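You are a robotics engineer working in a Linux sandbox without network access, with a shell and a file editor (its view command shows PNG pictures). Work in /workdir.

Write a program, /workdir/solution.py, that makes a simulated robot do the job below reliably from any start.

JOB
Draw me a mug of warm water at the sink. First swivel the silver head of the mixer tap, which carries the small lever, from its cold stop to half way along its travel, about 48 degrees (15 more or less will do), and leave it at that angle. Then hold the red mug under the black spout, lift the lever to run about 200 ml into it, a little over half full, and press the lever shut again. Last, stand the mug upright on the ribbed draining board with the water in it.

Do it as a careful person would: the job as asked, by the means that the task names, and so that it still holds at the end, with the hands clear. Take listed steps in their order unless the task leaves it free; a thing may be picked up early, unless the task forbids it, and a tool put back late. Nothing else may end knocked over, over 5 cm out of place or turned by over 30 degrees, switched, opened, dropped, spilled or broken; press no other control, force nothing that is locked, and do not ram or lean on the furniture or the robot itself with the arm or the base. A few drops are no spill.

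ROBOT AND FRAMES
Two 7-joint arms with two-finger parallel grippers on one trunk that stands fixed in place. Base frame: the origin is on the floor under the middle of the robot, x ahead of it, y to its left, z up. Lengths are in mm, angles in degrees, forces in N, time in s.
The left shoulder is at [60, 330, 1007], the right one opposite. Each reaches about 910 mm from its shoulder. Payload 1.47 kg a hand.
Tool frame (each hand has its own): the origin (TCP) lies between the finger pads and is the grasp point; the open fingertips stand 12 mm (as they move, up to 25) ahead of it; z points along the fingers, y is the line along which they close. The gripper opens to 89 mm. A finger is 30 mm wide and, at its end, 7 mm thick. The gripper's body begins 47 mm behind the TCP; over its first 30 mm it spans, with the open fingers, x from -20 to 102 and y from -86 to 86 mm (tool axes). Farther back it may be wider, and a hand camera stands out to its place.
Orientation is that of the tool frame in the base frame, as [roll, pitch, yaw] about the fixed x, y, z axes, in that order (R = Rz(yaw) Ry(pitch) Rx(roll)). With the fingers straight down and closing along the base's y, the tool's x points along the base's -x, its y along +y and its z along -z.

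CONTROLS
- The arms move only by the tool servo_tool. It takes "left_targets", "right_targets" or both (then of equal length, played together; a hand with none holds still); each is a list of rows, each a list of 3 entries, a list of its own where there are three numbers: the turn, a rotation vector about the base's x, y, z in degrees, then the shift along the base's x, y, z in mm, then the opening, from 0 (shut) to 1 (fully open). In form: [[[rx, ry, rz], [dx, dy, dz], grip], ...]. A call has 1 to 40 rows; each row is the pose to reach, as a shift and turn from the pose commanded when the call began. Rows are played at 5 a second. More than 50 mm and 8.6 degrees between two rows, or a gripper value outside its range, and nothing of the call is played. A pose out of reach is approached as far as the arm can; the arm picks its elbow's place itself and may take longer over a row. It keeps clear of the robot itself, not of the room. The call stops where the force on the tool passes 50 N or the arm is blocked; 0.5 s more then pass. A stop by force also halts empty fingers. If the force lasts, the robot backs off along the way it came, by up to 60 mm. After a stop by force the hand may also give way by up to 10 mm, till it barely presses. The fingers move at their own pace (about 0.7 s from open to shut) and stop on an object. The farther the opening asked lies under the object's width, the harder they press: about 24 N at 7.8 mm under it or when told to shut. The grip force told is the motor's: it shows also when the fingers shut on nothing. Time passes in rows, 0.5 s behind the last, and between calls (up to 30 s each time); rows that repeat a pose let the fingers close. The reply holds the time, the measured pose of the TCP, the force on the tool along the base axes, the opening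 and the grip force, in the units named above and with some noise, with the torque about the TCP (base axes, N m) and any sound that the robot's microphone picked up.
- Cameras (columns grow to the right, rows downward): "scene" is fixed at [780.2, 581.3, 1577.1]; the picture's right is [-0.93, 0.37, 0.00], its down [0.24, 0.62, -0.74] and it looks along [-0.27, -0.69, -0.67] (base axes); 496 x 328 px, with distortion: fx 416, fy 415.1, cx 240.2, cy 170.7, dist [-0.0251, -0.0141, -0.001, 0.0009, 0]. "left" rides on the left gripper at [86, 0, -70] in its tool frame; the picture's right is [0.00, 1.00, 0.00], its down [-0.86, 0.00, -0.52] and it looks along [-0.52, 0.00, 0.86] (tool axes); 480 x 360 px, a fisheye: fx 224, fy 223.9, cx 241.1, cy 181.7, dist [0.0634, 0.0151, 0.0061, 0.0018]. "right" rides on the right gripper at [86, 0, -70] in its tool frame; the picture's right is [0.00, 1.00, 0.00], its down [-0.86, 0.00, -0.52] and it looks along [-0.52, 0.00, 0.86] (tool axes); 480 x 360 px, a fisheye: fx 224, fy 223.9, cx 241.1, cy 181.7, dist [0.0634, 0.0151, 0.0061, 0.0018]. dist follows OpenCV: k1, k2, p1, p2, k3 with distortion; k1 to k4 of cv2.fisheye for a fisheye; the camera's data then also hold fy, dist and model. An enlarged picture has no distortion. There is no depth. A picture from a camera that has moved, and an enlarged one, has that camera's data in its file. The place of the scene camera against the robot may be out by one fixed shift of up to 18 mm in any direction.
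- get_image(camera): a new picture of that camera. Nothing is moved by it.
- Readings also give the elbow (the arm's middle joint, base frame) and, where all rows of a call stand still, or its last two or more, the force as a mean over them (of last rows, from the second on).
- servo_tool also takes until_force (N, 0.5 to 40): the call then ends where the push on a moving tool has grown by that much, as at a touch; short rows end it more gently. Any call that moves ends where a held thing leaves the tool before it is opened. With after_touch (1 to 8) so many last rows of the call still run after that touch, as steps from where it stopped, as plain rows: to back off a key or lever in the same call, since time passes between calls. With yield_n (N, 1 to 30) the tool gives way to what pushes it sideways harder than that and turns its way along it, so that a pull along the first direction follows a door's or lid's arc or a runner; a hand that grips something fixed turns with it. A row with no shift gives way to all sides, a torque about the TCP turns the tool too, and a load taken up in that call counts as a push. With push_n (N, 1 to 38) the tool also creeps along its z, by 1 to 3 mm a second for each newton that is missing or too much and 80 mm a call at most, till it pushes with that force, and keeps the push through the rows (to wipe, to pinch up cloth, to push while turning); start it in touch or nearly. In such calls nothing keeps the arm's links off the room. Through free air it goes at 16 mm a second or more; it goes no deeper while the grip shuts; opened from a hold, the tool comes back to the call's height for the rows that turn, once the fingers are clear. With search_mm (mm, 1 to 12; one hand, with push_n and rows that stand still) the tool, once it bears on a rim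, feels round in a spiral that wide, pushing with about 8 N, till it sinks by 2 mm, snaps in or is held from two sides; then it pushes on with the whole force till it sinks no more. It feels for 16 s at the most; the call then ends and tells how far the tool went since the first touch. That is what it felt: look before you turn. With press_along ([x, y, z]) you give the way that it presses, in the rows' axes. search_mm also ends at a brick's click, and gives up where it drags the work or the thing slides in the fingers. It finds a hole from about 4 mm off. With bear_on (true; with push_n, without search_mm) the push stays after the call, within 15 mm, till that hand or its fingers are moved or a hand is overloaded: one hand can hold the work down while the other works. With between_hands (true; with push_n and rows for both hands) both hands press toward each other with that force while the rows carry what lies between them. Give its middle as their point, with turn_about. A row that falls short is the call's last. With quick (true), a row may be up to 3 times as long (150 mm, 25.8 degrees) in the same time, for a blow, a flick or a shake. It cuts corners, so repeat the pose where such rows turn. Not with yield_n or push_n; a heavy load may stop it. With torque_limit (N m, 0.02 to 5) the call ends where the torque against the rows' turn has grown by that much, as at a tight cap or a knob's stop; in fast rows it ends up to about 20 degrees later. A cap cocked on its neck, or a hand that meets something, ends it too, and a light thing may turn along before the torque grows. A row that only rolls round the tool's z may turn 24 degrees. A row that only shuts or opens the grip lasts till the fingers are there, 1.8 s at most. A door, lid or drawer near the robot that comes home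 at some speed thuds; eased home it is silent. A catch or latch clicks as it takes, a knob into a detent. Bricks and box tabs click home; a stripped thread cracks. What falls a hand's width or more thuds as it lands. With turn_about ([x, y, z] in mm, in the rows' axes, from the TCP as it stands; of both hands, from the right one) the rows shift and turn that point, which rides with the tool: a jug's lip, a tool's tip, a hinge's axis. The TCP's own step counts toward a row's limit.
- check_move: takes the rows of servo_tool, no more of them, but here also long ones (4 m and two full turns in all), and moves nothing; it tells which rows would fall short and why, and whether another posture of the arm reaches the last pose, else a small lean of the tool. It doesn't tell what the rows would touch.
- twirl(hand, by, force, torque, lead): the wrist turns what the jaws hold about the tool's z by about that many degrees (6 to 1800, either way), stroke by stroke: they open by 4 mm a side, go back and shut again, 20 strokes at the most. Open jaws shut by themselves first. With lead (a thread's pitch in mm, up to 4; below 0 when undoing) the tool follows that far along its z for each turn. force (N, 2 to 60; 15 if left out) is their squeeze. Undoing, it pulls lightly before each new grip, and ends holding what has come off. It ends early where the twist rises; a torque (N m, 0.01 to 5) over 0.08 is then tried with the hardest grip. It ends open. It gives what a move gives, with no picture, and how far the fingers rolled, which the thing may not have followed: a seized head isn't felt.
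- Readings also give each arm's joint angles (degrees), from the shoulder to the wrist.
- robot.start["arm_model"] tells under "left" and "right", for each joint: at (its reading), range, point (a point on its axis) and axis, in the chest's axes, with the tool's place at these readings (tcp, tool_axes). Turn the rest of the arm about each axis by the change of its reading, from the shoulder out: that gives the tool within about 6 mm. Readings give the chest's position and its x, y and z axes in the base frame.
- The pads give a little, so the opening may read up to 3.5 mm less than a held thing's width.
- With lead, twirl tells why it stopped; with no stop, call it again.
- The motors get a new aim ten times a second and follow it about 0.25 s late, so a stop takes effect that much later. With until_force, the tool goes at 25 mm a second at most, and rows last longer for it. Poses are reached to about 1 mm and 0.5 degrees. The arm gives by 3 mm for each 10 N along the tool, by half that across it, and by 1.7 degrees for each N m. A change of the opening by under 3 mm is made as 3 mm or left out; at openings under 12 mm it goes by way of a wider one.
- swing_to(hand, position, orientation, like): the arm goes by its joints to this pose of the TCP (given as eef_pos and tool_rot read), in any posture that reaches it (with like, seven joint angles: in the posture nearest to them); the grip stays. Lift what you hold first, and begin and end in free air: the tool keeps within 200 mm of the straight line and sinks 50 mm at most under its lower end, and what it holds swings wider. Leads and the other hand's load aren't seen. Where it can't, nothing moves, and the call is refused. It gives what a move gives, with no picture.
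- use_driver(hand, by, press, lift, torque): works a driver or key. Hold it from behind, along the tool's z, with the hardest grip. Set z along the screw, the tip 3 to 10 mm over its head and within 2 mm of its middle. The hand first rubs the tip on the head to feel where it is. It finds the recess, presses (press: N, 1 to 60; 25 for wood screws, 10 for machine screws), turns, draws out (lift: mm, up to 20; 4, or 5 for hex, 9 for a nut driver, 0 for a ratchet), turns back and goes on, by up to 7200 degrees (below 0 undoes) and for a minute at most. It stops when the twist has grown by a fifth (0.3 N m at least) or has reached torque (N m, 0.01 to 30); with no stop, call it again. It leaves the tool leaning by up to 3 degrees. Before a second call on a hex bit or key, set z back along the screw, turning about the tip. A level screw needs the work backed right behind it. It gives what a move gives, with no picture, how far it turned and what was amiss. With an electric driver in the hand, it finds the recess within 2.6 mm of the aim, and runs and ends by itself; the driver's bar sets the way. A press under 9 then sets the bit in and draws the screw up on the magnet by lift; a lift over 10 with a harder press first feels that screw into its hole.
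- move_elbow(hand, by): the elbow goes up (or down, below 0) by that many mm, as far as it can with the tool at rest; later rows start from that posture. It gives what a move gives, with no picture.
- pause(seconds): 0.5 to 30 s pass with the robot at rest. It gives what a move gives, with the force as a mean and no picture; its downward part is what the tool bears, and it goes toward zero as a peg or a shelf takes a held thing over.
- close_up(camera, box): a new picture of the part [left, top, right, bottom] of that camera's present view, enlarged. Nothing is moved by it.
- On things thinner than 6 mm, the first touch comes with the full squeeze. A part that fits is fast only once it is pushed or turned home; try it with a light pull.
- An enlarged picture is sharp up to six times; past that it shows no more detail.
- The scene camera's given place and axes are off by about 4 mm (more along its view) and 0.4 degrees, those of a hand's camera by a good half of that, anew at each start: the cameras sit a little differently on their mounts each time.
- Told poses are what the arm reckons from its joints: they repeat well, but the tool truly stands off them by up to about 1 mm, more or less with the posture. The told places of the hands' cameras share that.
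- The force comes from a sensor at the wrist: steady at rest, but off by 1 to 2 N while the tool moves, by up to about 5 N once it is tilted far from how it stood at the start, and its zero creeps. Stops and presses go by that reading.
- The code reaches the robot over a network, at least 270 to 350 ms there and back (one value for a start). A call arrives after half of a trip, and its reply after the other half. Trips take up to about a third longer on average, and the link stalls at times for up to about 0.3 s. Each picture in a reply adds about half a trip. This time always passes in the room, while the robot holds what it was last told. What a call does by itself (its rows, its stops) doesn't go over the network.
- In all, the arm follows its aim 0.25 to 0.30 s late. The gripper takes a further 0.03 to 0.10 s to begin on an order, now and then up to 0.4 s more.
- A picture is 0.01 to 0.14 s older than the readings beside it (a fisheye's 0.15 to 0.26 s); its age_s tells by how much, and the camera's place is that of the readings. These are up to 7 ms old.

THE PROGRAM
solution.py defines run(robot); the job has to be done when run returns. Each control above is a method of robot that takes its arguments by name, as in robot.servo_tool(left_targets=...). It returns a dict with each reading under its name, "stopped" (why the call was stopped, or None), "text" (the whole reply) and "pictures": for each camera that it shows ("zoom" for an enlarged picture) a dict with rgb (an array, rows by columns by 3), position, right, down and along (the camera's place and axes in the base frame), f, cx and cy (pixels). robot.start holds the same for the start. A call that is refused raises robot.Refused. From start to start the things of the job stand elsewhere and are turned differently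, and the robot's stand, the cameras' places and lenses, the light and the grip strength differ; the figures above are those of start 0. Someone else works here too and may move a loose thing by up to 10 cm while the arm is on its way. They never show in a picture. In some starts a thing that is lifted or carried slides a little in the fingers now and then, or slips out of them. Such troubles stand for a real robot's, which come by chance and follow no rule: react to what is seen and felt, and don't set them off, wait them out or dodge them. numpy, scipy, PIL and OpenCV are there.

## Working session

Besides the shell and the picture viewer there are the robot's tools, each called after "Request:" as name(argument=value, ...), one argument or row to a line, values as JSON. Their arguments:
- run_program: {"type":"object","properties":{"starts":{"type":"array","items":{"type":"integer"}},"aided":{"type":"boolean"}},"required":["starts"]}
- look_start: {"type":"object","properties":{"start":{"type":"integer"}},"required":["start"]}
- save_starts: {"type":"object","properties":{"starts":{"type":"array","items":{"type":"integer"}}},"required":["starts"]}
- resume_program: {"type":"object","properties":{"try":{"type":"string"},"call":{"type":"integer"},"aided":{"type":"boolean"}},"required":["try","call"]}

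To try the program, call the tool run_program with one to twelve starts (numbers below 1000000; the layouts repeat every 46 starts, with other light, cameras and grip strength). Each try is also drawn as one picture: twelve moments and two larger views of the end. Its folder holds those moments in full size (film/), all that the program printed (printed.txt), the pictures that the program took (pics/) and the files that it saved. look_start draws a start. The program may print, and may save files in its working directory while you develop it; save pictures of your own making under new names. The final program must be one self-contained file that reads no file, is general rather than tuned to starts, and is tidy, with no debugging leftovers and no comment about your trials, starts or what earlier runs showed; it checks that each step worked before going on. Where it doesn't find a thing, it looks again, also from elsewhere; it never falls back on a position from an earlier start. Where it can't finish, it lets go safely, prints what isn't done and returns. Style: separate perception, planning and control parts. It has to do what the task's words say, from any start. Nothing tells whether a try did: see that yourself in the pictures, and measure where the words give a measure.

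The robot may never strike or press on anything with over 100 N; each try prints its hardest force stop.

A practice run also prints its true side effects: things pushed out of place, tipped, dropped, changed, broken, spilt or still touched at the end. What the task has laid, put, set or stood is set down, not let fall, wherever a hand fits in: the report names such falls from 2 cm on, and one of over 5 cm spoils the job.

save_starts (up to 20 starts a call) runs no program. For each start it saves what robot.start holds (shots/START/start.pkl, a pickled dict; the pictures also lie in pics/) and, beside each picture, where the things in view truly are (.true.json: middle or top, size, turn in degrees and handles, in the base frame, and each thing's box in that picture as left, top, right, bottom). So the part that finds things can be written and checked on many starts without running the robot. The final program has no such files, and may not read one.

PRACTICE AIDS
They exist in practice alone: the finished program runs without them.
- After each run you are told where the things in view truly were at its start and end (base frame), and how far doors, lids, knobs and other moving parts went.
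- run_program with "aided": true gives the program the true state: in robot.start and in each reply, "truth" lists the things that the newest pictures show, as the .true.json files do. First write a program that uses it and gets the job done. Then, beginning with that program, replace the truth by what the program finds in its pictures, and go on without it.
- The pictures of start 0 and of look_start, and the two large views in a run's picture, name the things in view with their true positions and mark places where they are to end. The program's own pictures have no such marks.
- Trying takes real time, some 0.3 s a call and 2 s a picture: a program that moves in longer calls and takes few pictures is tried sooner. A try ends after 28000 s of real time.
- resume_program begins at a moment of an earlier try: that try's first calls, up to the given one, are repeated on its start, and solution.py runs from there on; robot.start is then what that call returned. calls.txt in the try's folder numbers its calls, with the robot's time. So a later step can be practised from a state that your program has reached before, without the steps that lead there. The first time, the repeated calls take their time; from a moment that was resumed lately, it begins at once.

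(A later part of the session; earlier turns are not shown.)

Request:
run_program(
  starts=[0,1,2,3,4,5,6,7,8,9,10,11],
  aided=true,
)

```text
start 0: the program ran to its end; ended at 426 s after 220 calls; force stops 0; side effects: tea towel is still touched; picture: runs/021_start0/film.png
truly, at the start (base frame, mm): tap heat knob middle [847.0, -61.0, 926.0], turned to -0.0 degrees (shut 0.0, open 95.0); mug middle [494.0, 131.0, 907.0], turned 57.0 degrees; draining board top [515.0, 135.0, 860.0], turned -90.0 degrees; tap spout middle [793.0, -114.0, 1106.0], turned to 0.0 degrees (shut -100.0, open 60.0)
truly, at the end (base frame, mm): tap heat knob middle [847.0, -61.0, 926.0], turned to 48.3 degrees (shut 0.0, open 95.0); mug middle [530.0, 101.0, 907.0], turned 44.0 degrees; draining board top [515.0, 135.0, 860.0], turned -90.0 degrees; small burner cap middle [555.0, 449.0, 864.0], turned -90.0 degrees; pan support middle [555.0, 449.0, 862.0], turned -90.0 degrees; pot lid middle [810.0, 449.0, 995.0], turned -90.0 degrees
truly, parts that move: tap heat knob turns from 0 (shut) to 95 (open) degrees: -0 at the start, -0 to 49.5 on the way, 48.3 at the end; tap spout turns from -100 (shut) to 60 (open) degrees: 0 at the start, 0 to 0 on the way, 0 at the end; tap lever turns from 0 (shut) to 30 (open) degrees: 0 at the start, 0 to 8.3 on the way, -0 at the end; dish spray trigger turns from 0 (shut) to 20 (open) degrees: -0 at the start, -0 to -0 on the way, -0 at the end; hand soap pump slides from 0 (shut) to 11 (open) mm: -0 at the start, -0 to -0 on the way, -0 at the end; oven knob turns from 0 (shut) to 240 (open) degrees: 0 at the start, 0 to 0 on the way, 0 at the end
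The head stands 48 degrees from its cold stop.
Trying again: the mug has left the fingers.
Trying again: the fingers met something on their way to the mug.
The mug stands on the draining board with 192 ml in it.

start 1: the program ran to its end; ended at 204 s after 124 calls; force stops 0; side effects: none; picture: runs/021_start1/film.png
truly, at the start (base frame, mm): tap heat knob middle [747.0, -60.0, 926.0], turned to -0.0 degrees (shut 0.0, open 95.0); mug middle [426.0, 245.0, 907.0], turned 169.0 degrees; draining board top [415.0, 135.0, 860.0], turned -90.0 degrees; tap spout middle [693.0, -114.0, 1106.0], turned to 0.0 degrees (shut -100.0, open 60.0); sponge middle [583.0, 86.0, 880.0]; sponge cloth middle [581.0, 76.0, 865.0], its own corners [[525.0, 167.0, 862.0], [519.0, -12.0, 862.0], [527.0, -10.0, 866.0], [533.0, 168.0, 866.0]], 53% lying open; small burner cap middle [455.0, 449.0, 864.0], turned -90.0 degrees; pan support middle [455.0, 449.0, 862.0], turned -90.0 degrees; oven knob middle [287.0, 375.0, 790.0], turned to 0.0 degrees (shut 0.0, open 240.0); tap lever middle [749.0, -103.0, 961.0], turned to 0.0 degrees (shut 0.0, open 30.0)
truly, at the end (base frame, mm): tap heat knob middle [747.0, -60.0, 926.0], turned to 49.4 degrees (shut 0.0, open 95.0); mug middle [428.0, 195.0, 907.0], turned 62.0 degrees; draining board top [415.0, 135.0, 860.0], turned -90.0 degrees; pot lid middle [710.0, 449.0, 995.0], turned -90.0 degrees; small burner cap middle [455.0, 449.0, 864.0], turned -90.0 degrees; pan support middle [455.0, 449.0, 862.0], turned -90.0 degrees; glass cooker lid middle [854.0, 599.0, 1171.0], turned to 90.0 degrees (shut 0.0, open 91.0); belly pot middle [710.0, 449.0, 927.0], turned -138.0 degrees; tap spout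 middle [693.0, -114.0, 1106.0], turned to 0.0 degrees (shut -100.0, open 60.0)
truly, parts that move: tap heat knob turns from 0 (shut) to 95 (open) degrees: -0 at the start, -0 to 50.7 on the way, 49.4 at the end; tap spout turns from -100 (shut) to 60 (open) degrees: 0 at the start, 0 to 0 on the way, 0 at the end; oven knob turns from 0 (shut) to 240 (open) degrees: 0 at the start, 0 to 0 on the way, 0 at the end; tap lever turns from 0 (shut) to 30 (open) degrees: 0 at the start, 0 to 7.6 on the way, 0 at the end; glass cooker lid turns from 0 (shut) to 91 (open) degrees: 90 at the start, 90 to 90 on the way, 90 at the end; dish spray trigger turns from 0 (shut) to 20 (open) degrees: -0 at the start, -0 to -0 on the way, -0 at the end; hand soap pump slides from 0 (shut) to 11 (open) mm: -0 at the start, -0 to -0 on the way, -0 at the end; back right ring knob turns from 0 (shut) to 160 (open) degrees: 0 at the start, 0 to 0 on the way, 0 at the end
The head stands 50 degrees from its cold stop.
Trying again: the mug isn't full enough.
The mug stands on the draining board with 204 ml in it.

start 2: the program ran to its end; ended at 236 s after 143 calls; force stops 0; side effects: none; picture: runs/021_start2/film.png
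truly, at the start (base frame, mm): tap heat knob middle [747.0, -60.0, 926.0], turned to -0.0 degrees (shut 0.0, open 95.0); mug middle [397.0, 134.0, 907.0], turned 107.0 degrees; draining board top [415.0, 135.0, 860.0], turned -90.0 degrees; tap spout middle [693.0, -114.0, 1106.0], turned to 0.0 degrees (shut -100.0, open 60.0); sponge middle [583.0, 86.0, 880.0]; sponge cloth middle [581.0, 76.0, 865.0], its own corners [[525.0, 167.0, 862.0], [519.0, -12.0, 862.0], [527.0, -10.0, 866.0], [533.0, 168.0, 866.0]], 53% lying open
truly, at the end (base frame, mm): tap heat knob middle [747.0, -60.0, 926.0], turned to 48.4 degrees (shut 0.0, open 95.0); mug middle [426.0, 194.0, 907.0], turned 64.0 degrees; draining board top [415.0, 135.0, 860.0], turned -90.0 degrees; pot lid middle [710.0, 449.0, 995.0], turned -90.0 degrees; small burner cap middle [455.0, 449.0, 864.0], turned -90.0 degrees; pan support middle [455.0, 449.0, 862.0], turned -90.0 degrees; glass cooker lid middle [854.0, 599.0, 1171.0], turned to 90.0 degrees (shut 0.0, open 91.0); belly pot middle [710.0, 449.0, 927.0], turned -138.0 degrees; tap spout middle [693.0, -114.0, 1106.0], turned to 0.0 degrees (shut -100.0, open 60.0)
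truly, parts that move: tap heat knob turns from 0 (shut) to 95 (open) degrees: -0 at the start, -0 to 50.1 on the way, 48.4 at the end; tap spout turns from -100 (shut) to 60 (open) degrees: 0 at the start, 0 to 0 on the way, 0 at the end; glass cooker lid turns from 0 (shut) to 91 (open) degrees: 90 at the start, 90 to 90 on the way, 90 at the end; tap lever turns from 0 (shut) to 30 (open) degrees: 0 at the start, 0 to 7.3 on the way, -0 at the end; dish spray trigger turns from 0 (shut) to 20 (open) degrees: -0 at the start, -0 to -0 on the way, -0 at the end; hand soap pump slides from 0 (shut) to 11 (open) mm: -0 at the start, -0 to -0 on the way, -0 at the end; oven knob turns from 0 (shut) to 240 (open) degrees: 0 at the start, 0 to 0 on the way, 0 at the end
The head stands 49 degrees from its cold stop.
Trying again: the mug didn't come to stand at its place.
Trying again: the mug has slid in the fingers.
The mug stands on the draining board with 200 ml in it.

start 3: the program ran to its end; ended at 484 s after 270 calls; force stops 0; side effects: mug was dropped, not set down; picture: runs/021_start3/film.png
truly, at the start (base frame, mm): tap heat knob middle [697.0, -11.0, 926.0], turned to -0.0 degrees (shut 0.0, open 95.0); mug middle [294.0, 171.0, 907.0], turned -6.0 degrees; draining board top [365.0, 185.0, 860.0], turned -90.0 degrees; sponge middle [533.0, 136.0, 880.0]; tap spout middle [643.0, -64.0, 1106.0], turned to 0.0 degrees (shut -100.0, open 60.0); sponge cloth middle [531.0, 126.0, 865.0], its own corners [[475.0, 217.0, 862.0], [469.0, 38.0, 862.0], [477.0, 39.0, 866.0], [483.0, 218.0, 866.0]], 53% lying open; small burner cap middle [405.0, 499.0, 864.0], turned -90.0 degrees; pan support middle [405.0, 499.0, 862.0], turned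 -90.0 degrees; tap lever middle [699.0, -53.0, 961.0], turned to 0.0 degrees (shut 0.0, open 30.0)
truly, at the end (base frame, mm): tap heat knob middle [697.0, -11.0, 926.0], turned to 48.3 degrees (shut 0.0, open 95.0); mug middle [375.0, 229.0, 907.0], turned 62.0 degrees; draining board top [365.0, 185.0, 860.0], turned -90.0 degrees; sponge middle [534.0, 136.0, 880.0]; sponge cloth middle [532.0, 126.0, 865.0], its own corners [[474.0, 215.0, 862.0], [474.0, 36.0, 862.0], [481.0, 38.0, 866.0], [482.0, 217.0, 866.0]], 52% lying open; small burner cap middle [405.0, 499.0, 864.0], turned -90.0 degrees; pan support middle [405.0, 499.0, 862.0], turned -90.0 degrees; tap spout middle [643.0, -64.0, 1106.0], turned to 0.0 degrees (shut -100.0, open 60.0); tap lever middle [699.0, -13.0, 981.0], turned to 0.0 degrees (shut 0.0, open 30.0); pot lid middle [660.0, 499.0, 995.0], turned -90.0 degrees; belly pot middle [660.0, 499.0, 927.0], turned -138.0 degrees; pan support middle [660.0, 499.0, 862.0], turned -90.0 degrees; cutlery holder middle [791.0, 154.0, 927.0], turned -93.0 degrees; fork middle [796.0, 129.0, 957.0], turned -22.0 degrees
truly, parts that move: tap heat knob turns from 0 (shut) to 95 (open) degrees: -0 at the start, -0 to 48.3 on the way, 48.3 at the end; tap spout turns from -100 (shut) to 60 (open) degrees: 0 at the start, 0 to 0 on the way, 0 at the end; tap lever turns from 0 (shut) to 30 (open) degrees: 0 at the start, 0 to 0 on the way, 0 at the end; glass cooker lid turns from 0 (shut) to 91 (open) degrees: 90 at the start, 90 to 90 on the way, 90 at the end; dish spray trigger turns from 0 (shut) to 20 (open) degrees: -0 at the start, -0 to -0 on the way, -0 at the end; hand soap pump slides from 0 (shut) to 11 (open) mm: -0 at the start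, -0 to -0 on the way, -0 at the end; oven knob turns from 0 (shut) to 240 (open) degrees: 0 at the start, 0 to 0 on the way, 0 at the end; right sink cupboard door turns from 0 (shut) to 88 (open) degrees: 0 at the start, 0 to 0 on the way, 0 at the end
The head stands 50 degrees from its cold stop.
Trying again: the mug has left the fingers.
Trying again: the right hand didn't get there (stopped in row 5 (right hand): the held thing left the tool; the commanded pose is now the measured one).
Trying again: the fingers met something on their way to the mug.
Trying again: the mug has left the fingers.
Trying again: the mug has left the fingers.
Stopped: too many tries with the mug. Not done: run the water into the mug; stand the full mug on the draining board.

start 4: the program ran to its end; ended at 206 s after 120 calls; force stops 0; side effects: none; picture: runs/021_start4/film.png
truly, at the start (base frame, mm): tap heat knob middle [747.0, -61.0, 926.0], turned to -0.0 degrees (shut 0.0, open 95.0); mug middle [376.0, 13.0, 907.0], turned -70.0 degrees; draining board top [415.0, 135.0, 860.0], turned -90.0 degrees; tap spout middle [693.0, -114.0, 1106.0], turned to 0.0 degrees (shut -100.0, open 60.0); sponge middle [583.0, 86.0, 880.0]; sponge cloth middle [581.0, 76.0, 865.0], its own corners [[525.0, 167.0, 862.0], [519.0, -12.0, 862.0], [527.0, -11.0, 866.0], [533.0, 168.0, 866.0]], 53% lying open
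truly, at the end (base frame, mm): tap heat knob middle [747.0, -61.0, 926.0], turned to 50.4 degrees (shut 0.0, open 95.0); mug middle [427.0, 194.0, 907.0], turned 60.0 degrees; draining board top [415.0, 135.0, 860.0], turned -90.0 degrees; pot lid middle [710.0, 449.0, 995.0], turned -90.0 degrees; small burner cap middle [455.0, 449.0, 864.0], turned -90.0 degrees; glass cooker lid middle [854.0, 599.0, 1171.0], turned to 90.0 degrees (shut 0.0, open 91.0); pan support middle [455.0, 449.0, 862.0], turned -90.0 degrees; belly pot middle [710.0, 449.0, 927.0], turned -138.0 degrees; tap spout middle [693.0, -114.0, 1106.0], turned to 0.0 degrees (shut -100.0, open 60.0)
truly, parts that move: tap heat knob turns from 0 (shut) to 95 (open) degrees: -0 at the start, -0 to 52.1 on the way, 50.4 at the end; tap spout turns from -100 (shut) to 60 (open) degrees: 0 at the start, 0 to 0 on the way, 0 at the end; glass cooker lid turns from 0 (shut) to 91 (open) degrees: 90 at the start, 90 to 90 on the way, 90 at the end; tap lever turns from 0 (shut) to 30 (open) degrees: 0 at the start, 0 to 7.1 on the way, -0 at the end; dish spray trigger turns from 0 (shut) to 20 (open) degrees: -0 at the start, -0 to -0 on the way, -0 at the end; hand soap pump slides from 0 (shut) to 11 (open) mm: -0 at the start, -0 to -0 on the way, -0 at the end; oven knob turns from 0 (shut) to 240 (open) degrees: 0 at the start, 0 to 0 on the way, 0 at the end
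The head stands 51 degrees from its cold stop.
Trying again: the mug isn't full enough.
The mug stands on the draining board with 198 ml in it.

start 5: the program ran to its end; ended at 212 s after 122 calls; force stops 0; side effects: none; picture: runs/021_start5/film.png
truly, at the start (base frame, mm): tap heat knob middle [747.0, -11.0, 926.0], turned to -0.0 degrees (shut 0.0, open 95.0); mug middle [408.0, 265.0, 907.0], turned -34.0 degrees; draining board top [415.0, 185.0, 860.0], turned -90.0 degrees; tap spout middle [693.0, -64.0, 1106.0], turned to 0.0 degrees (shut -100.0, open 60.0); sponge middle [583.0, 136.0, 880.0]; sponge cloth middle [581.0, 126.0, 865.0], its own corners [[525.0, 217.0, 862.0], [519.0, 38.0, 862.0], [527.0, 39.0, 866.0], [533.0, 218.0, 866.0]], 53% lying open
truly, at the end (base frame, mm): tap heat knob middle [747.0, -11.0, 926.0], turned to 49.7 degrees (shut 0.0, open 95.0); mug middle [424.0, 198.0, 907.0], turned 62.0 degrees; draining board top [415.0, 185.0, 860.0], turned -90.0 degrees; pot lid middle [710.0, 499.0, 995.0], turned -90.0 degrees; small burner cap middle [455.0, 499.0, 864.0], turned -90.0 degrees; pan support middle [455.0, 499.0, 862.0], turned -90.0 degrees; belly pot middle [710.0, 499.0, 927.0], turned -138.0 degrees; glass cooker lid middle [854.0, 649.0, 1171.0], turned to 90.0 degrees (shut 0.0, open 91.0); tap spout middle [693.0, -64.0, 1106.0], turned to 0.0 degrees (shut -100.0, open 60.0)
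truly, parts that move: tap heat knob turns from 0 (shut) to 95 (open) degrees: -0 at the start, -0 to 51 on the way, 49.7 at the end; tap spout turns from -100 (shut) to 60 (open) degrees: 0 at the start, 0 to 0 on the way, 0 at the end; tap lever turns from 0 (shut) to 30 (open) degrees: 0 at the start, 0 to 8 on the way, 0 at the end; dish spray trigger turns from 0 (shut) to 20 (open) degrees: -0 at the start, -0 to -0 on the way, -0 at the end; hand soap pump slides from 0 (shut) to 11 (open) mm: -0 at the start, -0 to -0 on the way, -0 at the end; oven knob turns from 0 (shut) to 240 (open) degrees: 0 at the start, 0 to 0 on the way, 0 at the end; back right ring knob turns from 0 (shut) to 160 (open) degrees: 0 at the start, 0 to 0 on the way, 0 at the end; glass cooker lid turns from 0 (shut) to 91 (open) degrees: 90 at the start, 90 to 90 on the way, 90 at the end
The head stands 49 degrees from its cold stop.
Trying again: the mug isn't full enough.
The mug stands on the draining board with 202 ml in it.

start 6: the program ran to its end; ended at 351 s after 186 calls; force stops 0; side effects: tea towel is still touched; picture: runs/021_start6/film.png
truly, at the start (base frame, mm): tap heat knob middle [847.0, -61.0, 926.0], turned to -0.0 degrees (shut 0.0, open 95.0); mug middle [438.0, 189.0, 907.0], turned -100.0 degrees; draining board top [515.0, 135.0, 860.0], turned -90.0 degrees; tap spout middle [793.0, -114.0, 1106.0], turned to 0.0 degrees (shut -100.0, open 60.0)
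truly, at the end (base frame, mm): tap heat knob middle [847.0, -61.0, 926.0], turned to 48.9 degrees (shut 0.0, open 95.0); mug middle [533.0, 103.0, 907.0], turned 41.0 degrees; draining board top [515.0, 135.0, 860.0], turned -90.0 degrees; small burner cap middle [555.0, 449.0, 864.0], turned -90.0 degrees; pan support middle [555.0, 449.0, 862.0], turned -90.0 degrees; pot lid middle [810.0, 449.0, 995.0], turned -90.0 degrees
truly, parts that move: tap heat knob turns from 0 (shut) to 95 (open) degrees: -0 at the start, -0 to 50.3 on the way, 48.9 at the end; tap spout turns from -100 (shut) to 60 (open) degrees: 0 at the start, 0 to 0 on the way, 0 at the end; tap lever turns from 0 (shut) to 30 (open) degrees: 0 at the start, 0 to 8.2 on the way, -0 at the end; dish spray trigger turns from 0 (shut) to 20 (open) degrees: -0 at the start, -0 to -0 on the way, -0 at the end; hand soap pump slides from 0 (shut) to 11 (open) mm: -0 at the start, -0 to -0 on the way, -0 at the end; oven knob turns from 0 (shut) to 240 (open) degrees: 0 at the start, 0 to 0 on the way, 0 at the end; back right ring knob turns from 0 (shut) to 160 (open) degrees: 0 at the start, 0 to 0 on the way, 0 at the end
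The head stands 49 degrees from its cold stop.
Trying again: the mug has left the fingers.
Trying again: the mug has moved.
The mug stands on the draining board with 198 ml in it.

start 7: the program ran to its end; ended at 307 s after 158 calls; force stops 0; side effects: none; picture: runs/021_start7/film.png
truly, at the start (base frame, mm): tap heat knob middle [747.0, -111.0, 926.0], turned to -0.0 degrees (shut 0.0, open 95.0); mug middle [384.0, 66.0, 907.0], turned -169.0 degrees; draining board top [415.0, 85.0, 860.0], turned -90.0 degrees; tap spout middle [693.0, -164.0, 1106.0], turned to 0.0 degrees (shut -100.0, open 60.0); sponge middle [583.0, 36.0, 880.0]; sponge cloth middle [581.0, 26.0, 865.0], its own corners [[525.0, 117.0, 862.0], [519.0, -62.0, 862.0], [527.0, -61.0, 866.0], [533.0, 118.0, 866.0]], 53% lying open
truly, at the end (base frame, mm): tap heat knob middle [747.0, -111.0, 926.0], turned to 48.7 degrees (shut 0.0, open 95.0); mug middle [429.0, 158.0, 907.0], turned 53.0 degrees; draining board top [415.0, 85.0, 860.0], turned -90.0 degrees; pot lid middle [710.0, 399.0, 995.0], turned -90.0 degrees; glass cooker lid middle [854.0, 549.0, 1171.0], turned to 90.0 degrees (shut 0.0, open 91.0); tap spout middle [693.0, -164.0, 1106.0], turned to 0.0 degrees (shut -100.0, open 60.0); small burner cap middle [455.0, 399.0, 864.0], turned -90.0 degrees; pan support middle [455.0, 399.0, 862.0], turned -90.0 degrees; belly pot middle [710.0, 399.0, 927.0], turned -138.0 degrees; large burner cap middle [455.0, 709.0, 864.0], turned -90.0 degrees; pan support middle [455.0, 709.0, 862.0], turned -90.0 degrees
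truly, parts that move: tap heat knob turns from 0 (shut) to 95 (open) degrees: -0 at the start, -0 to 50 on the way, 48.7 at the end; tap spout turns from -100 (shut) to 60 (open) degrees: 0 at the start, 0 to 0 on the way, 0 at the end; glass cooker lid turns from 0 (shut) to 91 (open) degrees: 90 at the start, 90 to 90 on the way, 90 at the end; tap lever turns from 0 (shut) to 30 (open) degrees: 0 at the start, 0 to 7.2 on the way, -0 at the end; dish spray trigger turns from 0 (shut) to 20 (open) degrees: -0 at the start, -0 to -0 on the way, -0 at the end; hand soap pump slides from 0 (shut) to 11 (open) mm: -0 at the start, -0 to -0 on the way, -0 at the end; oven knob turns from 0 (shut) to 240 (open) degrees: 0 at the start, 0 to 0 on the way, 0 at the end
The head stands 49 degrees from its cold stop.
Trying again: placed in the bowl.
The mug stands on the draining board with 198 ml in it.

start 8: the program ran to its end; ended at 278 s after 152 calls; force stops 0; side effects: none; picture: runs/021_start8/film.png
truly, at the start (base frame, mm): tap heat knob middle [797.0, -11.0, 926.0], turned to -0.0 degrees (shut 0.0, open 95.0); mug middle [469.0, 244.0, 907.0], turned -138.0 degrees; draining board top [465.0, 185.0, 860.0], turned -90.0 degrees; tap spout middle [743.0, -64.0, 1106.0], turned to 0.0 degrees (shut -100.0, open 60.0)
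truly, at the end (base frame, mm): tap heat knob middle [797.0, -11.0, 926.0], turned to 48.8 degrees (shut 0.0, open 95.0); mug middle [485.0, 146.0, 907.0], turned 23.0 degrees; draining board top [465.0, 185.0, 860.0], turned -90.0 degrees; small burner cap middle [505.0, 499.0, 864.0], turned -90.0 degrees; pot lid middle [760.0, 499.0, 995.0], turned -90.0 degrees; pan support middle [505.0, 499.0, 862.0], turned -90.0 degrees; belly pot middle [760.0, 499.0, 927.0], turned -138.0 degrees
truly, parts that move: tap heat knob turns from 0 (shut) to 95 (open) degrees: -0 at the start, -0 to 50 on the way, 48.8 at the end; tap spout turns from -100 (shut) to 60 (open) degrees: 0 at the start, 0 to 0 on the way, 0 at the end; tap lever turns from 0 (shut) to 30 (open) degrees: 0 at the start, 0 to 7.5 on the way, -0 at the end; dish spray trigger turns from 0 (shut) to 20 (open) degrees: -0 at the start, -0 to -0 on the way, -0 at the end; hand soap pump slides from 0 (shut) to 11 (open) mm: -0 at the start, -0 to -0 on the way, -0 at the end; oven knob turns from 0 (shut) to 240 (open) degrees: 0 at the start, 0 to 0 on the way, 0 at the end; right sink cupboard door turns from 0 (shut) to 88 (open) degrees: 0 at the start, 0 to 0 on the way, 0 at the end
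The head stands 49 degrees from its cold stop.
Trying again: the right hand didn't get there (stopped in row 9 (right hand): the arm was blocked; the commanded pose is now the measured one).
The mug stands on the draining board with 200 ml in it.

start 9: the program ran to its end; ended at 293 s after 161 calls; force stops 0; side effects: none; picture: runs/021_start9/film.png
truly, at the start (base frame, mm): tap heat knob middle [747.0, -111.0, 926.0], turned to -0.0 degrees (shut 0.0, open 95.0); mug middle [424.0, -45.0, 907.0], turned 37.0 degrees; draining board top [415.0, 85.0, 860.0], turned -90.0 degrees; tap spout middle [693.0, -164.0, 1106.0], turned to 0.0 degrees (shut -100.0, open 60.0); sponge middle [583.0, 36.0, 880.0]; sponge cloth middle [581.0, 26.0, 865.0], its own corners [[525.0, 117.0, 862.0], [519.0, -62.0, 862.0], [527.0, -61.0, 866.0], [533.0, 118.0, 866.0]], 53% lying open; tap lever middle [749.0, -154.0, 961.0], turned to 0.0 degrees (shut 0.0, open 30.0)
truly, at the end (base frame, mm): tap heat knob middle [747.0, -111.0, 926.0], turned to 49.4 degrees (shut 0.0, open 95.0); mug middle [432.0, 157.0, 907.0], turned 43.0 degrees; draining board top [415.0, 85.0, 860.0], turned -90.0 degrees; pot lid middle [710.0, 399.0, 995.0], turned -90.0 degrees; glass cooker lid middle [854.0, 549.0, 1171.0], turned to 90.0 degrees (shut 0.0, open 91.0); tap spout middle [693.0, -164.0, 1106.0], turned to 0.0 degrees (shut -100.0, open 60.0); small burner cap middle [455.0, 399.0, 864.0], turned -90.0 degrees; pan support middle [455.0, 399.0, 862.0], turned -90.0 degrees; belly pot middle [710.0, 399.0, 927.0], turned -138.0 degrees; large burner cap middle [455.0, 709.0, 864.0], turned -90.0 degrees; pan support middle [455.0, 709.0, 862.0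], turned -90.0 degrees
truly, parts that move: tap heat knob turns from 0 (shut) to 95 (open) degrees: -0 at the start, -0 to 51 on the way, 49.4 at the end; tap spout turns from -100 (shut) to 60 (open) degrees: 0 at the start, 0 to 0 on the way, 0 at the end; tap lever turns from 0 (shut) to 30 (open) degrees: 0 at the start, 0 to 7.1 on the way, 0 at the end; glass cooker lid turns from 0 (shut) to 91 (open) degrees: 90 at the start, 90 to 90 on the way, 90 at the end; dish spray trigger turns from 0 (shut) to 20 (open) degrees: -0 at the start, -0 to -0 on the way, -0 at the end; hand soap pump slides from 0 (shut) to 11 (open) mm: -0 at the start, -0 to -0 on the way, -0 at the end; oven knob turns from 0 (shut) to 240 (open) degrees: 0 at the start, 0 to 0 on the way, 0 at the end; right sink cupboard door turns from 0 (shut) to 88 (open) degrees: 0 at the start, 0 to 0 on the way, 0 at the end
The head stands 50 degrees from its cold stop.
Trying again: placed in the bowl.
The mug stands on the draining board with 204 ml in it.

start 10: the program ran to its end; ended at 414 s after 231 calls; force stops 0; side effects: none; picture: runs/021_start10/film.png
truly, at the start (base frame, mm): tap heat knob middle [797.0, -11.0, 926.0], turned to -0.0 degrees (shut 0.0, open 95.0); mug middle [408.0, 144.0, 907.0], turned 74.0 degrees; draining board top [465.0, 185.0, 860.0], turned -90.0 degrees; sponge middle [633.0, 136.0, 880.0]; tap spout middle [743.0, -64.0, 1106.0], turned to 0.0 degrees (shut -100.0, open 60.0); sponge cloth middle [631.0, 126.0, 865.0], its own corners [[575.0, 217.0, 862.0], [569.0, 38.0, 862.0], [577.0, 39.0, 866.0], [583.0, 218.0, 866.0]], 53% lying open
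truly, at the end (base frame, mm): tap heat knob middle [797.0, -11.0, 926.0], turned to 49.0 degrees (shut 0.0, open 95.0); mug middle [482.0, 153.0, 907.0], turned 49.0 degrees; draining board top [465.0, 185.0, 860.0], turned -90.0 degrees; small burner cap middle [505.0, 499.0, 864.0], turned -90.0 degrees; pot lid middle [760.0, 499.0, 995.0], turned -90.0 degrees; pan support middle [505.0, 499.0, 862.0], turned -90.0 degrees; belly pot middle [760.0, 499.0, 927.0], turned -138.0 degrees
truly, parts that move: tap heat knob turns from 0 (shut) to 95 (open) degrees: -0 at the start, -0 to 49.9 on the way, 49 at the end; tap spout turns from -100 (shut) to 60 (open) degrees: 0 at the start, 0 to 0 on the way, 0 at the end; tap lever turns from 0 (shut) to 30 (open) degrees: 0 at the start, 0 to 7.1 on the way, -0 at the end; dish spray trigger turns from 0 (shut) to 20 (open) degrees: -0 at the start, -0 to -0 on the way, -0 at the end; hand soap pump slides from 0 (shut) to 11 (open) mm: -0 at the start, -0 to -0 on the way, -0 at the end; oven knob turns from 0 (shut) to 240 (open) degrees: 0 at the start, 0 to 0 on the way, 0 at the end
The head stands 49 degrees from its cold stop.
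Trying again: the mug has left the fingers.
Trying again: the right hand didn't get there (stopped in row 6 (right hand): the held thing left the tool; the commanded pose is now the measured one).
Trying again: the mug has slid in the fingers.
The mug stands on the draining board with 200 ml in it.

start 11: the program ran to its end; ended at 304 s after 168 calls; force stops 0; side effects: none; picture: runs/021_start11/film.png
truly, at the start (base frame, mm): tap heat knob middle [747.0, -61.0, 926.0], turned to -0.0 degrees (shut 0.0, open 95.0); mug middle [411.0, 165.0, 907.0], turned -125.0 degrees; draining board top [415.0, 135.0, 860.0], turned -90.0 degrees; tap spout middle [693.0, -114.0, 1106.0], turned to 0.0 degrees (shut -100.0, open 60.0); sponge middle [583.0, 86.0, 880.0]; sponge cloth middle [581.0, 76.0, 865.0], its own corners [[525.0, 167.0, 862.0], [519.0, -12.0, 862.0], [527.0, -11.0, 866.0], [533.0, 168.0, 866.0]], 53% lying open; tap lever middle [749.0, -104.0, 961.0], turned to 0.0 degrees (shut 0.0, open 30.0)
truly, at the end (base frame, mm): tap heat knob middle [747.0, -61.0, 926.0], turned to 49.5 degrees (shut 0.0, open 95.0); mug middle [428.0, 196.0, 907.0], turned 55.0 degrees; draining board top [415.0, 135.0, 860.0], turned -90.0 degrees; pot lid middle [710.0, 449.0, 995.0], turned -90.0 degrees; small burner cap middle [455.0, 449.0, 864.0], turned -90.0 degrees; glass cooker lid middle [854.0, 599.0, 1171.0], turned to 90.0 degrees (shut 0.0, open 91.0); pan support middle [455.0, 449.0, 862.0], turned -90.0 degrees; belly pot middle [710.0, 449.0, 927.0], turned -138.0 degrees; tap spout middle [693.0, -114.0, 1106.0], turned to 0.0 degrees (shut -100.0, open 60.0)
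truly, parts that move: tap heat knob turns from 0 (shut) to 95 (open) degrees: -0 at the start, -0 to 51 on the way, 49.5 at the end; tap spout turns from -100 (shut) to 60 (open) degrees: 0 at the start, 0 to 0 on the way, 0 at the end; tap lever turns from 0 (shut) to 30 (open) degrees: 0 at the start, 0 to 6.8 on the way, -0 at the end; glass cooker lid turns from 0 (shut) to 91 (open) degrees: 90 at the start, 90 to 90 on the way, 90 at the end; dish spray trigger turns from 0 (shut) to 20 (open) degrees: -0 at the start, -0 to -0 on the way, -0 at the end; hand soap pump slides from 0 (shut) to 11 (open) mm: -0 at the start, -0 to -0 on the way, -0 at the end; oven knob turns from 0 (shut) to 240 (open) degrees: 0 at the start, 0 to 0 on the way, 0 at the end
The head stands 50 degrees from its cold stop.
Trying again: the mug has moved.
Trying again: placed in the bowl.
The mug stands on the draining board with 198 ml in it.
```

```bash
cd /workdir/runs; f(){ awk '/drop row/{p=1} p' 021_start$1/log.txt | grep -v "spot_mug None\|swing l\|pic left" | sed "s/{'name.*'centre'/centre/; s/'size': [^]]*],//; s/array//g; s/'foot_top_z.*//; s/stopped in row/row/; s/ q \[[^]]*\]//" | grep -v "swing r.* 93[0-9]\.[0-9]\] " | cut -c1-150 ; }; f 3 | grep -n "Trying\|search_bowl" | cut -c1-120; f 3 | awk '/held thing left the tool; the commanded pose is now the measured one\)/{p=1} p' | grep -v "pic right.*, 8[0-9])" | tail -n +8| head -75
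```

```text
11:Trying again: the mug has left the fingers.
14:  search_bowl (([-206.5, -215.5, -154.5]), 0, 0, centre: [507.0, -209.0, 771.0],  'yaw': 66.0, 'tilt': 0, 
20:Trying again: the right hand didn't get there (row 5 (right hand): the held thing left the tool; the commanded pose i
23:  search_bowl (([-221.4, -223.4, -154.5]), 0, 0, centre: [490.0, -217.0, 771.0],  'yaw': 73.0, 'tilt': 0, 
29:Trying again: the fingers met something on their way to the mug.
32:  search_bowl (([-224.1, -153.8, -154.5]), 0, 0, centre: [487.0, -147.0, 771.0],  'yaw': 75.0, 'tilt': 0, 
77:Trying again: the mug has left the fingers.
100:Trying again: the mug has left the fingers.
104:  search_bowl (([-207.2, -249.7, -162.4]), 91, 88, centre: [515.0, -262.0, 754.0],  'yaw': 1.0, 'tilt': 89, 
115:  search_bowl (([-234.2, -229.6, -163.5]), 22, 89, centre: [476.0, -256.0, 754.0],  'yaw': -69.0, 'tilt': 89, 
126:  search_bowl (([-235. , -230. , -163.2]), 0, 89, centre: [470.0, -257.0, 754.0],  'yaw': -91.0, 'tilt': 89, 
  #100 servo r t169.5 [472.0, -241.3, 933.4] F [0.2, -0.3, -0.1] gap 88.9  
  #101 swing r t171.8 [369.9, -289.6, 1300.3] F [0.1, 0.0, -0.1] gap 88.9  
Trying again: the fingers met something on their way to the mug.
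  #113 pic right [48.3, 0.0, 0.0] ('mug', [482.0, -165.0], [724.0, 819.0], 75.0, 0)
  spot_mug (([ 482.5, -165.1,  819.7]), 76)
  search_bowl (([-224.1, -153.8, -154.5]), 0, 0, centre: [487.0, -147.0, 771.0],  'yaw': 75.0, 'tilt': 0, 
  #115 servo r t193.9 [466.6, -177.7, 852.7] F [0.5, 0.2, -0.4] gap 88.9  
  #116 servo r t197.4 [482.8, -164.6, 796.2] F [0.1, -0.3, -0.8] gap 88.9  
  #117 servo r t199.1 [482.6, -164.9, 796.3] F [-0.95, 1.2, 1.04] gap 79.0  
  #118 servo r t201.6 [471.1, -241.8, 933.9] F [0.1, -0.2, -3.3] gap 78.7  
  #119 swing r t203.9 [370.4, -289.6, 1300.3] F [-0.4, -0.1, -3.4] gap 78.3  
  #120 swing r t206.7 [306.0, 104.6, 1200.3] F [0.1, 0.7, -3.7] gap 78.3  
  #121 servo r t211.7 [366.6, 214.1, 977.6] F [-0.3, 0.0, -3.4] gap 78.3  
  #122 pic right [48.3, 0.0, 0.0] ('mug', [369.0, 215.0], [901.0, 1002.0], 92.0, 3)
  check_hold (True, ([  7.2,  -0. , -19.7]), 0)
  #123 servo r t215.9 [366.8, 213.9, 935.6] F [0.0, 0.3, -2.2] gap 78.3 row 15 (right hand): the force on the tool changed by as much as was asked; th
  #124 servo r t217.2 [366.8, 213.9, 935.8] F [-0.02, 0.25, -0.79] gap 88.9  
  #125 servo r t220.6 [305.4, 105.6, 1200.2] F [-0.2, 0.2, -0.6] gap 88.9  
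  #126 swing r t222.6 [370.0, -290.5, 1300.3] F [-0.2, 0.2, 0.0] gap 88.9  
  spot_mug (([369.8, 215.2, 955.7]), 92)
  #130 servo l t229.6 [370.0, 215.3, 1001.0] F [0.4, -0.2, 0.3] gap 88.5  
  spot_mug (([369.4, 217.4, 955.7]), 91)
  #133 servo l t232.2 [370.1, 217.7, 988.6] F [-0.2, 0.0, 0.0] gap 88.5  
  #134 servo l t235.3 [369.7, 217.7, 934.1] F [-0.3, -0.2, 0.0] gap 88.5  
  #136 servo l t237.5 [369.6, 217.4, 934.4] F [-1.02, 0.08, 1.77] gap 77.9  
  #137 servo l t239.2 [369.4, 218.0, 948.0] F [-0.1, 0.0, -3.0] gap 77.1  
  #139 servo l t241.9 [366.8, 214.1, 947.8] F [0.0, -0.2, -2.9] gap 77.1  
  #140 servo l t244.0 [366.9, 213.9, 935.3] F [-0.4, -0.2, -2.9] gap 77.1 row 6 (left hand): the force on the tool changed by as much as was asked; th
  #141 servo l t245.2 [367.0, 213.8, 935.4] F [-0.34, -0.11, -0.63] gap 88.9  
  #142 servo l t247.2 [366.6, 214.5, 1015.9] F [-0.1, -0.2, 0.1] gap 88.9  
  spot_mug (([367.7, 211.6, 955.7]), 64)
  #147 swing r t256.1 [306.8, 104.6, 1200.0] F [0.2, 0.3, -0.5] gap 88.9  
  #148 swing r t259.2 [336.6, 157.6, 1040.4] F [-0.9, 1.1, -2.2] gap 88.9  
  #149 pic right [48.3, 0.0, 0.0] ('mug', [367.0, 212.0], [860.0, 955.0], 64.0, 0)
  spot_mug (([366.7, 213.1, 955.7]), 65)
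  #151 servo r t261.9 [331.7, 151.0, 951.7] F [-0.8, 0.8, -1.6] gap 88.9  
  #152 pic right [48.3, 0.0, 0.0] ('mug', [367.0, 212.0], [860.0, 955.0], 64.0, 0)
  spot_mug (([366.1, 213.4, 955.7]), None)
  #154 servo r t264.6 [336.9, 160.9, 946.9] F [-0.5, 1.1, -1.8] gap 88.9  
  #155 servo r t267.8 [362.5, 207.8, 925.8] F [-0.7, 0.9, -1.4] gap 88.9  
  #156 pic right [48.3, 0.0, 0.0] ('mug', [367.0, 212.0], [860.0, 955.0], 64.0, 0)
  #157 servo r t270.1 [362.6, 207.1, 926.1] F [-0.43, 0.87, -1.39] gap 77.9  
  #158 servo r t272.1 [363.2, 206.5, 972.2] F [0.7, 0.2, -1.2] gap 16.3 row 4 (right hand): the held thing left the tool; the commanded pose is now th
  #159 servo r t273.8 [363.1, 206.4, 972.5] F [-0.67, 1.31, -1.99] gap 88.9  
  #160 servo r t275.6 [363.5, 206.1, 1040.8] F [-0.2, 1.1, -1.9] gap 88.9  
  #161 servo r t277.2 [336.7, 157.4, 1040.3] F [-0.2, 1.4, -2.0] gap 88.9  
  #162 pic right [48.3, 0.0, 0.0] ('mug', [333.0, 230.0], [860.0, 955.0], 55.0, 0)
  spot_mug (([334.1, 231.7, 955.7]), 56)
  #164 swing r t281.5 [306.8, 104.3, 1200.3] F [-0.2, 0.4, -1.1] gap 88.9  
  #165 swing r t284.3 [370.2, -289.2, 1299.4] F [0.1, -0.2, -0.7] gap 88.9  
Trying again: the mug has left the fingers.
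  spot_mug (([335. , 230.2, 955.7]), 53)
  #170 swing r t294.2 [280.8, 117.7, 1200.4] F [0.2, 0.7, -0.5] gap 88.9  
  #171 swing r t298.1 [306.9, 174.6, 1040.6] F [-0.6, 0.8, -1.4] gap 88.9  
  #172 pic right [48.3, 0.0, 0.0] ('mug', [333.0, 230.0], [860.0, 955.0], 55.0, 0)
  spot_mug (([334. , 231.8, 955.7]), 56)
  #174 servo r t300.9 [302.3, 167.9, 950.9] F [-0.9, 1.2, -1.8] gap 88.9  
  #175 pic right [48.3, 0.0, 0.0] ('mug', [333.0, 230.0], [860.0, 955.0], 55.0, 0)
  spot_mug (([333.6, 231.9, 955.7]), None)
  #177 servo r t303.5 [307.5, 177.8, 947.2] F [-0.6, 1.5, -1.6] gap 88.9  
  #178 servo r t306.7 [330.7, 226.2, 926.1] F [-1.0, 1.0, -1.5] gap 88.9  
  #179 pic right [48.3, 0.0] ('mug', [333.0, 230.0], [860.0, 955.0], 55.0, 0)
  #180 servo r t309.3 [330.7, 225.7, 925.3] F [-0.6, 1.21, -1.81] gap 78.7  
  #181 servo r t310.9 [330.3, 225.3, 969.7] F [-0.4, 1.3, -5.1] gap 78.7  
  #182 pic right [48.3, 0.0, 0.0] ('mug', [333.0, 230.0], [905.0, 1000.0], 55.0, 0)
  check_hold (True, ([31.8, -0.3, -4.5]), 0)
  #183 servo r t314.8 [476.9, -21.2, 969.8] F [-0.3, 1.1, -1.5] gap 33.8 row 14 (right hand): the held thing left the tool; the commanded pose is now 
  #184 servo r t316.4 [477.1, -21.5, 969.6] F [-0.81, 0.98, -1.91] gap 88.9  
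  #185 servo r t318.2 [476.9, -21.8, 1040.6] F [-0.4, 0.7, -1.8] gap 88.9  
  #186 servo r t320.8 [336.4, 159.7, 1040.9] F [-0.7, 1.1, -1.6] gap 88.9  
  #188 swing r t324.4 [304.7, 106.0, 1199.9] F [-0.6, 0.7, -0.6] gap 88.9  
  #189 swing r t326.6 [369.6, -290.2, 1299.9] F [0.0, 0.2, 0.0] gap 88.9  
Trying again: the mug has left the fingers.
  search_bowl (([-207.2, -249.7, -162.4]), 91, 88, centre: [515.0, -262.0, 754.0],  'yaw': 1.0, 'tilt': 89, 
  #209 servo r t360.4 [493.9, -254.7, 825.0] F [-0.3, -0.1, -0.1] gap 88.9  
```

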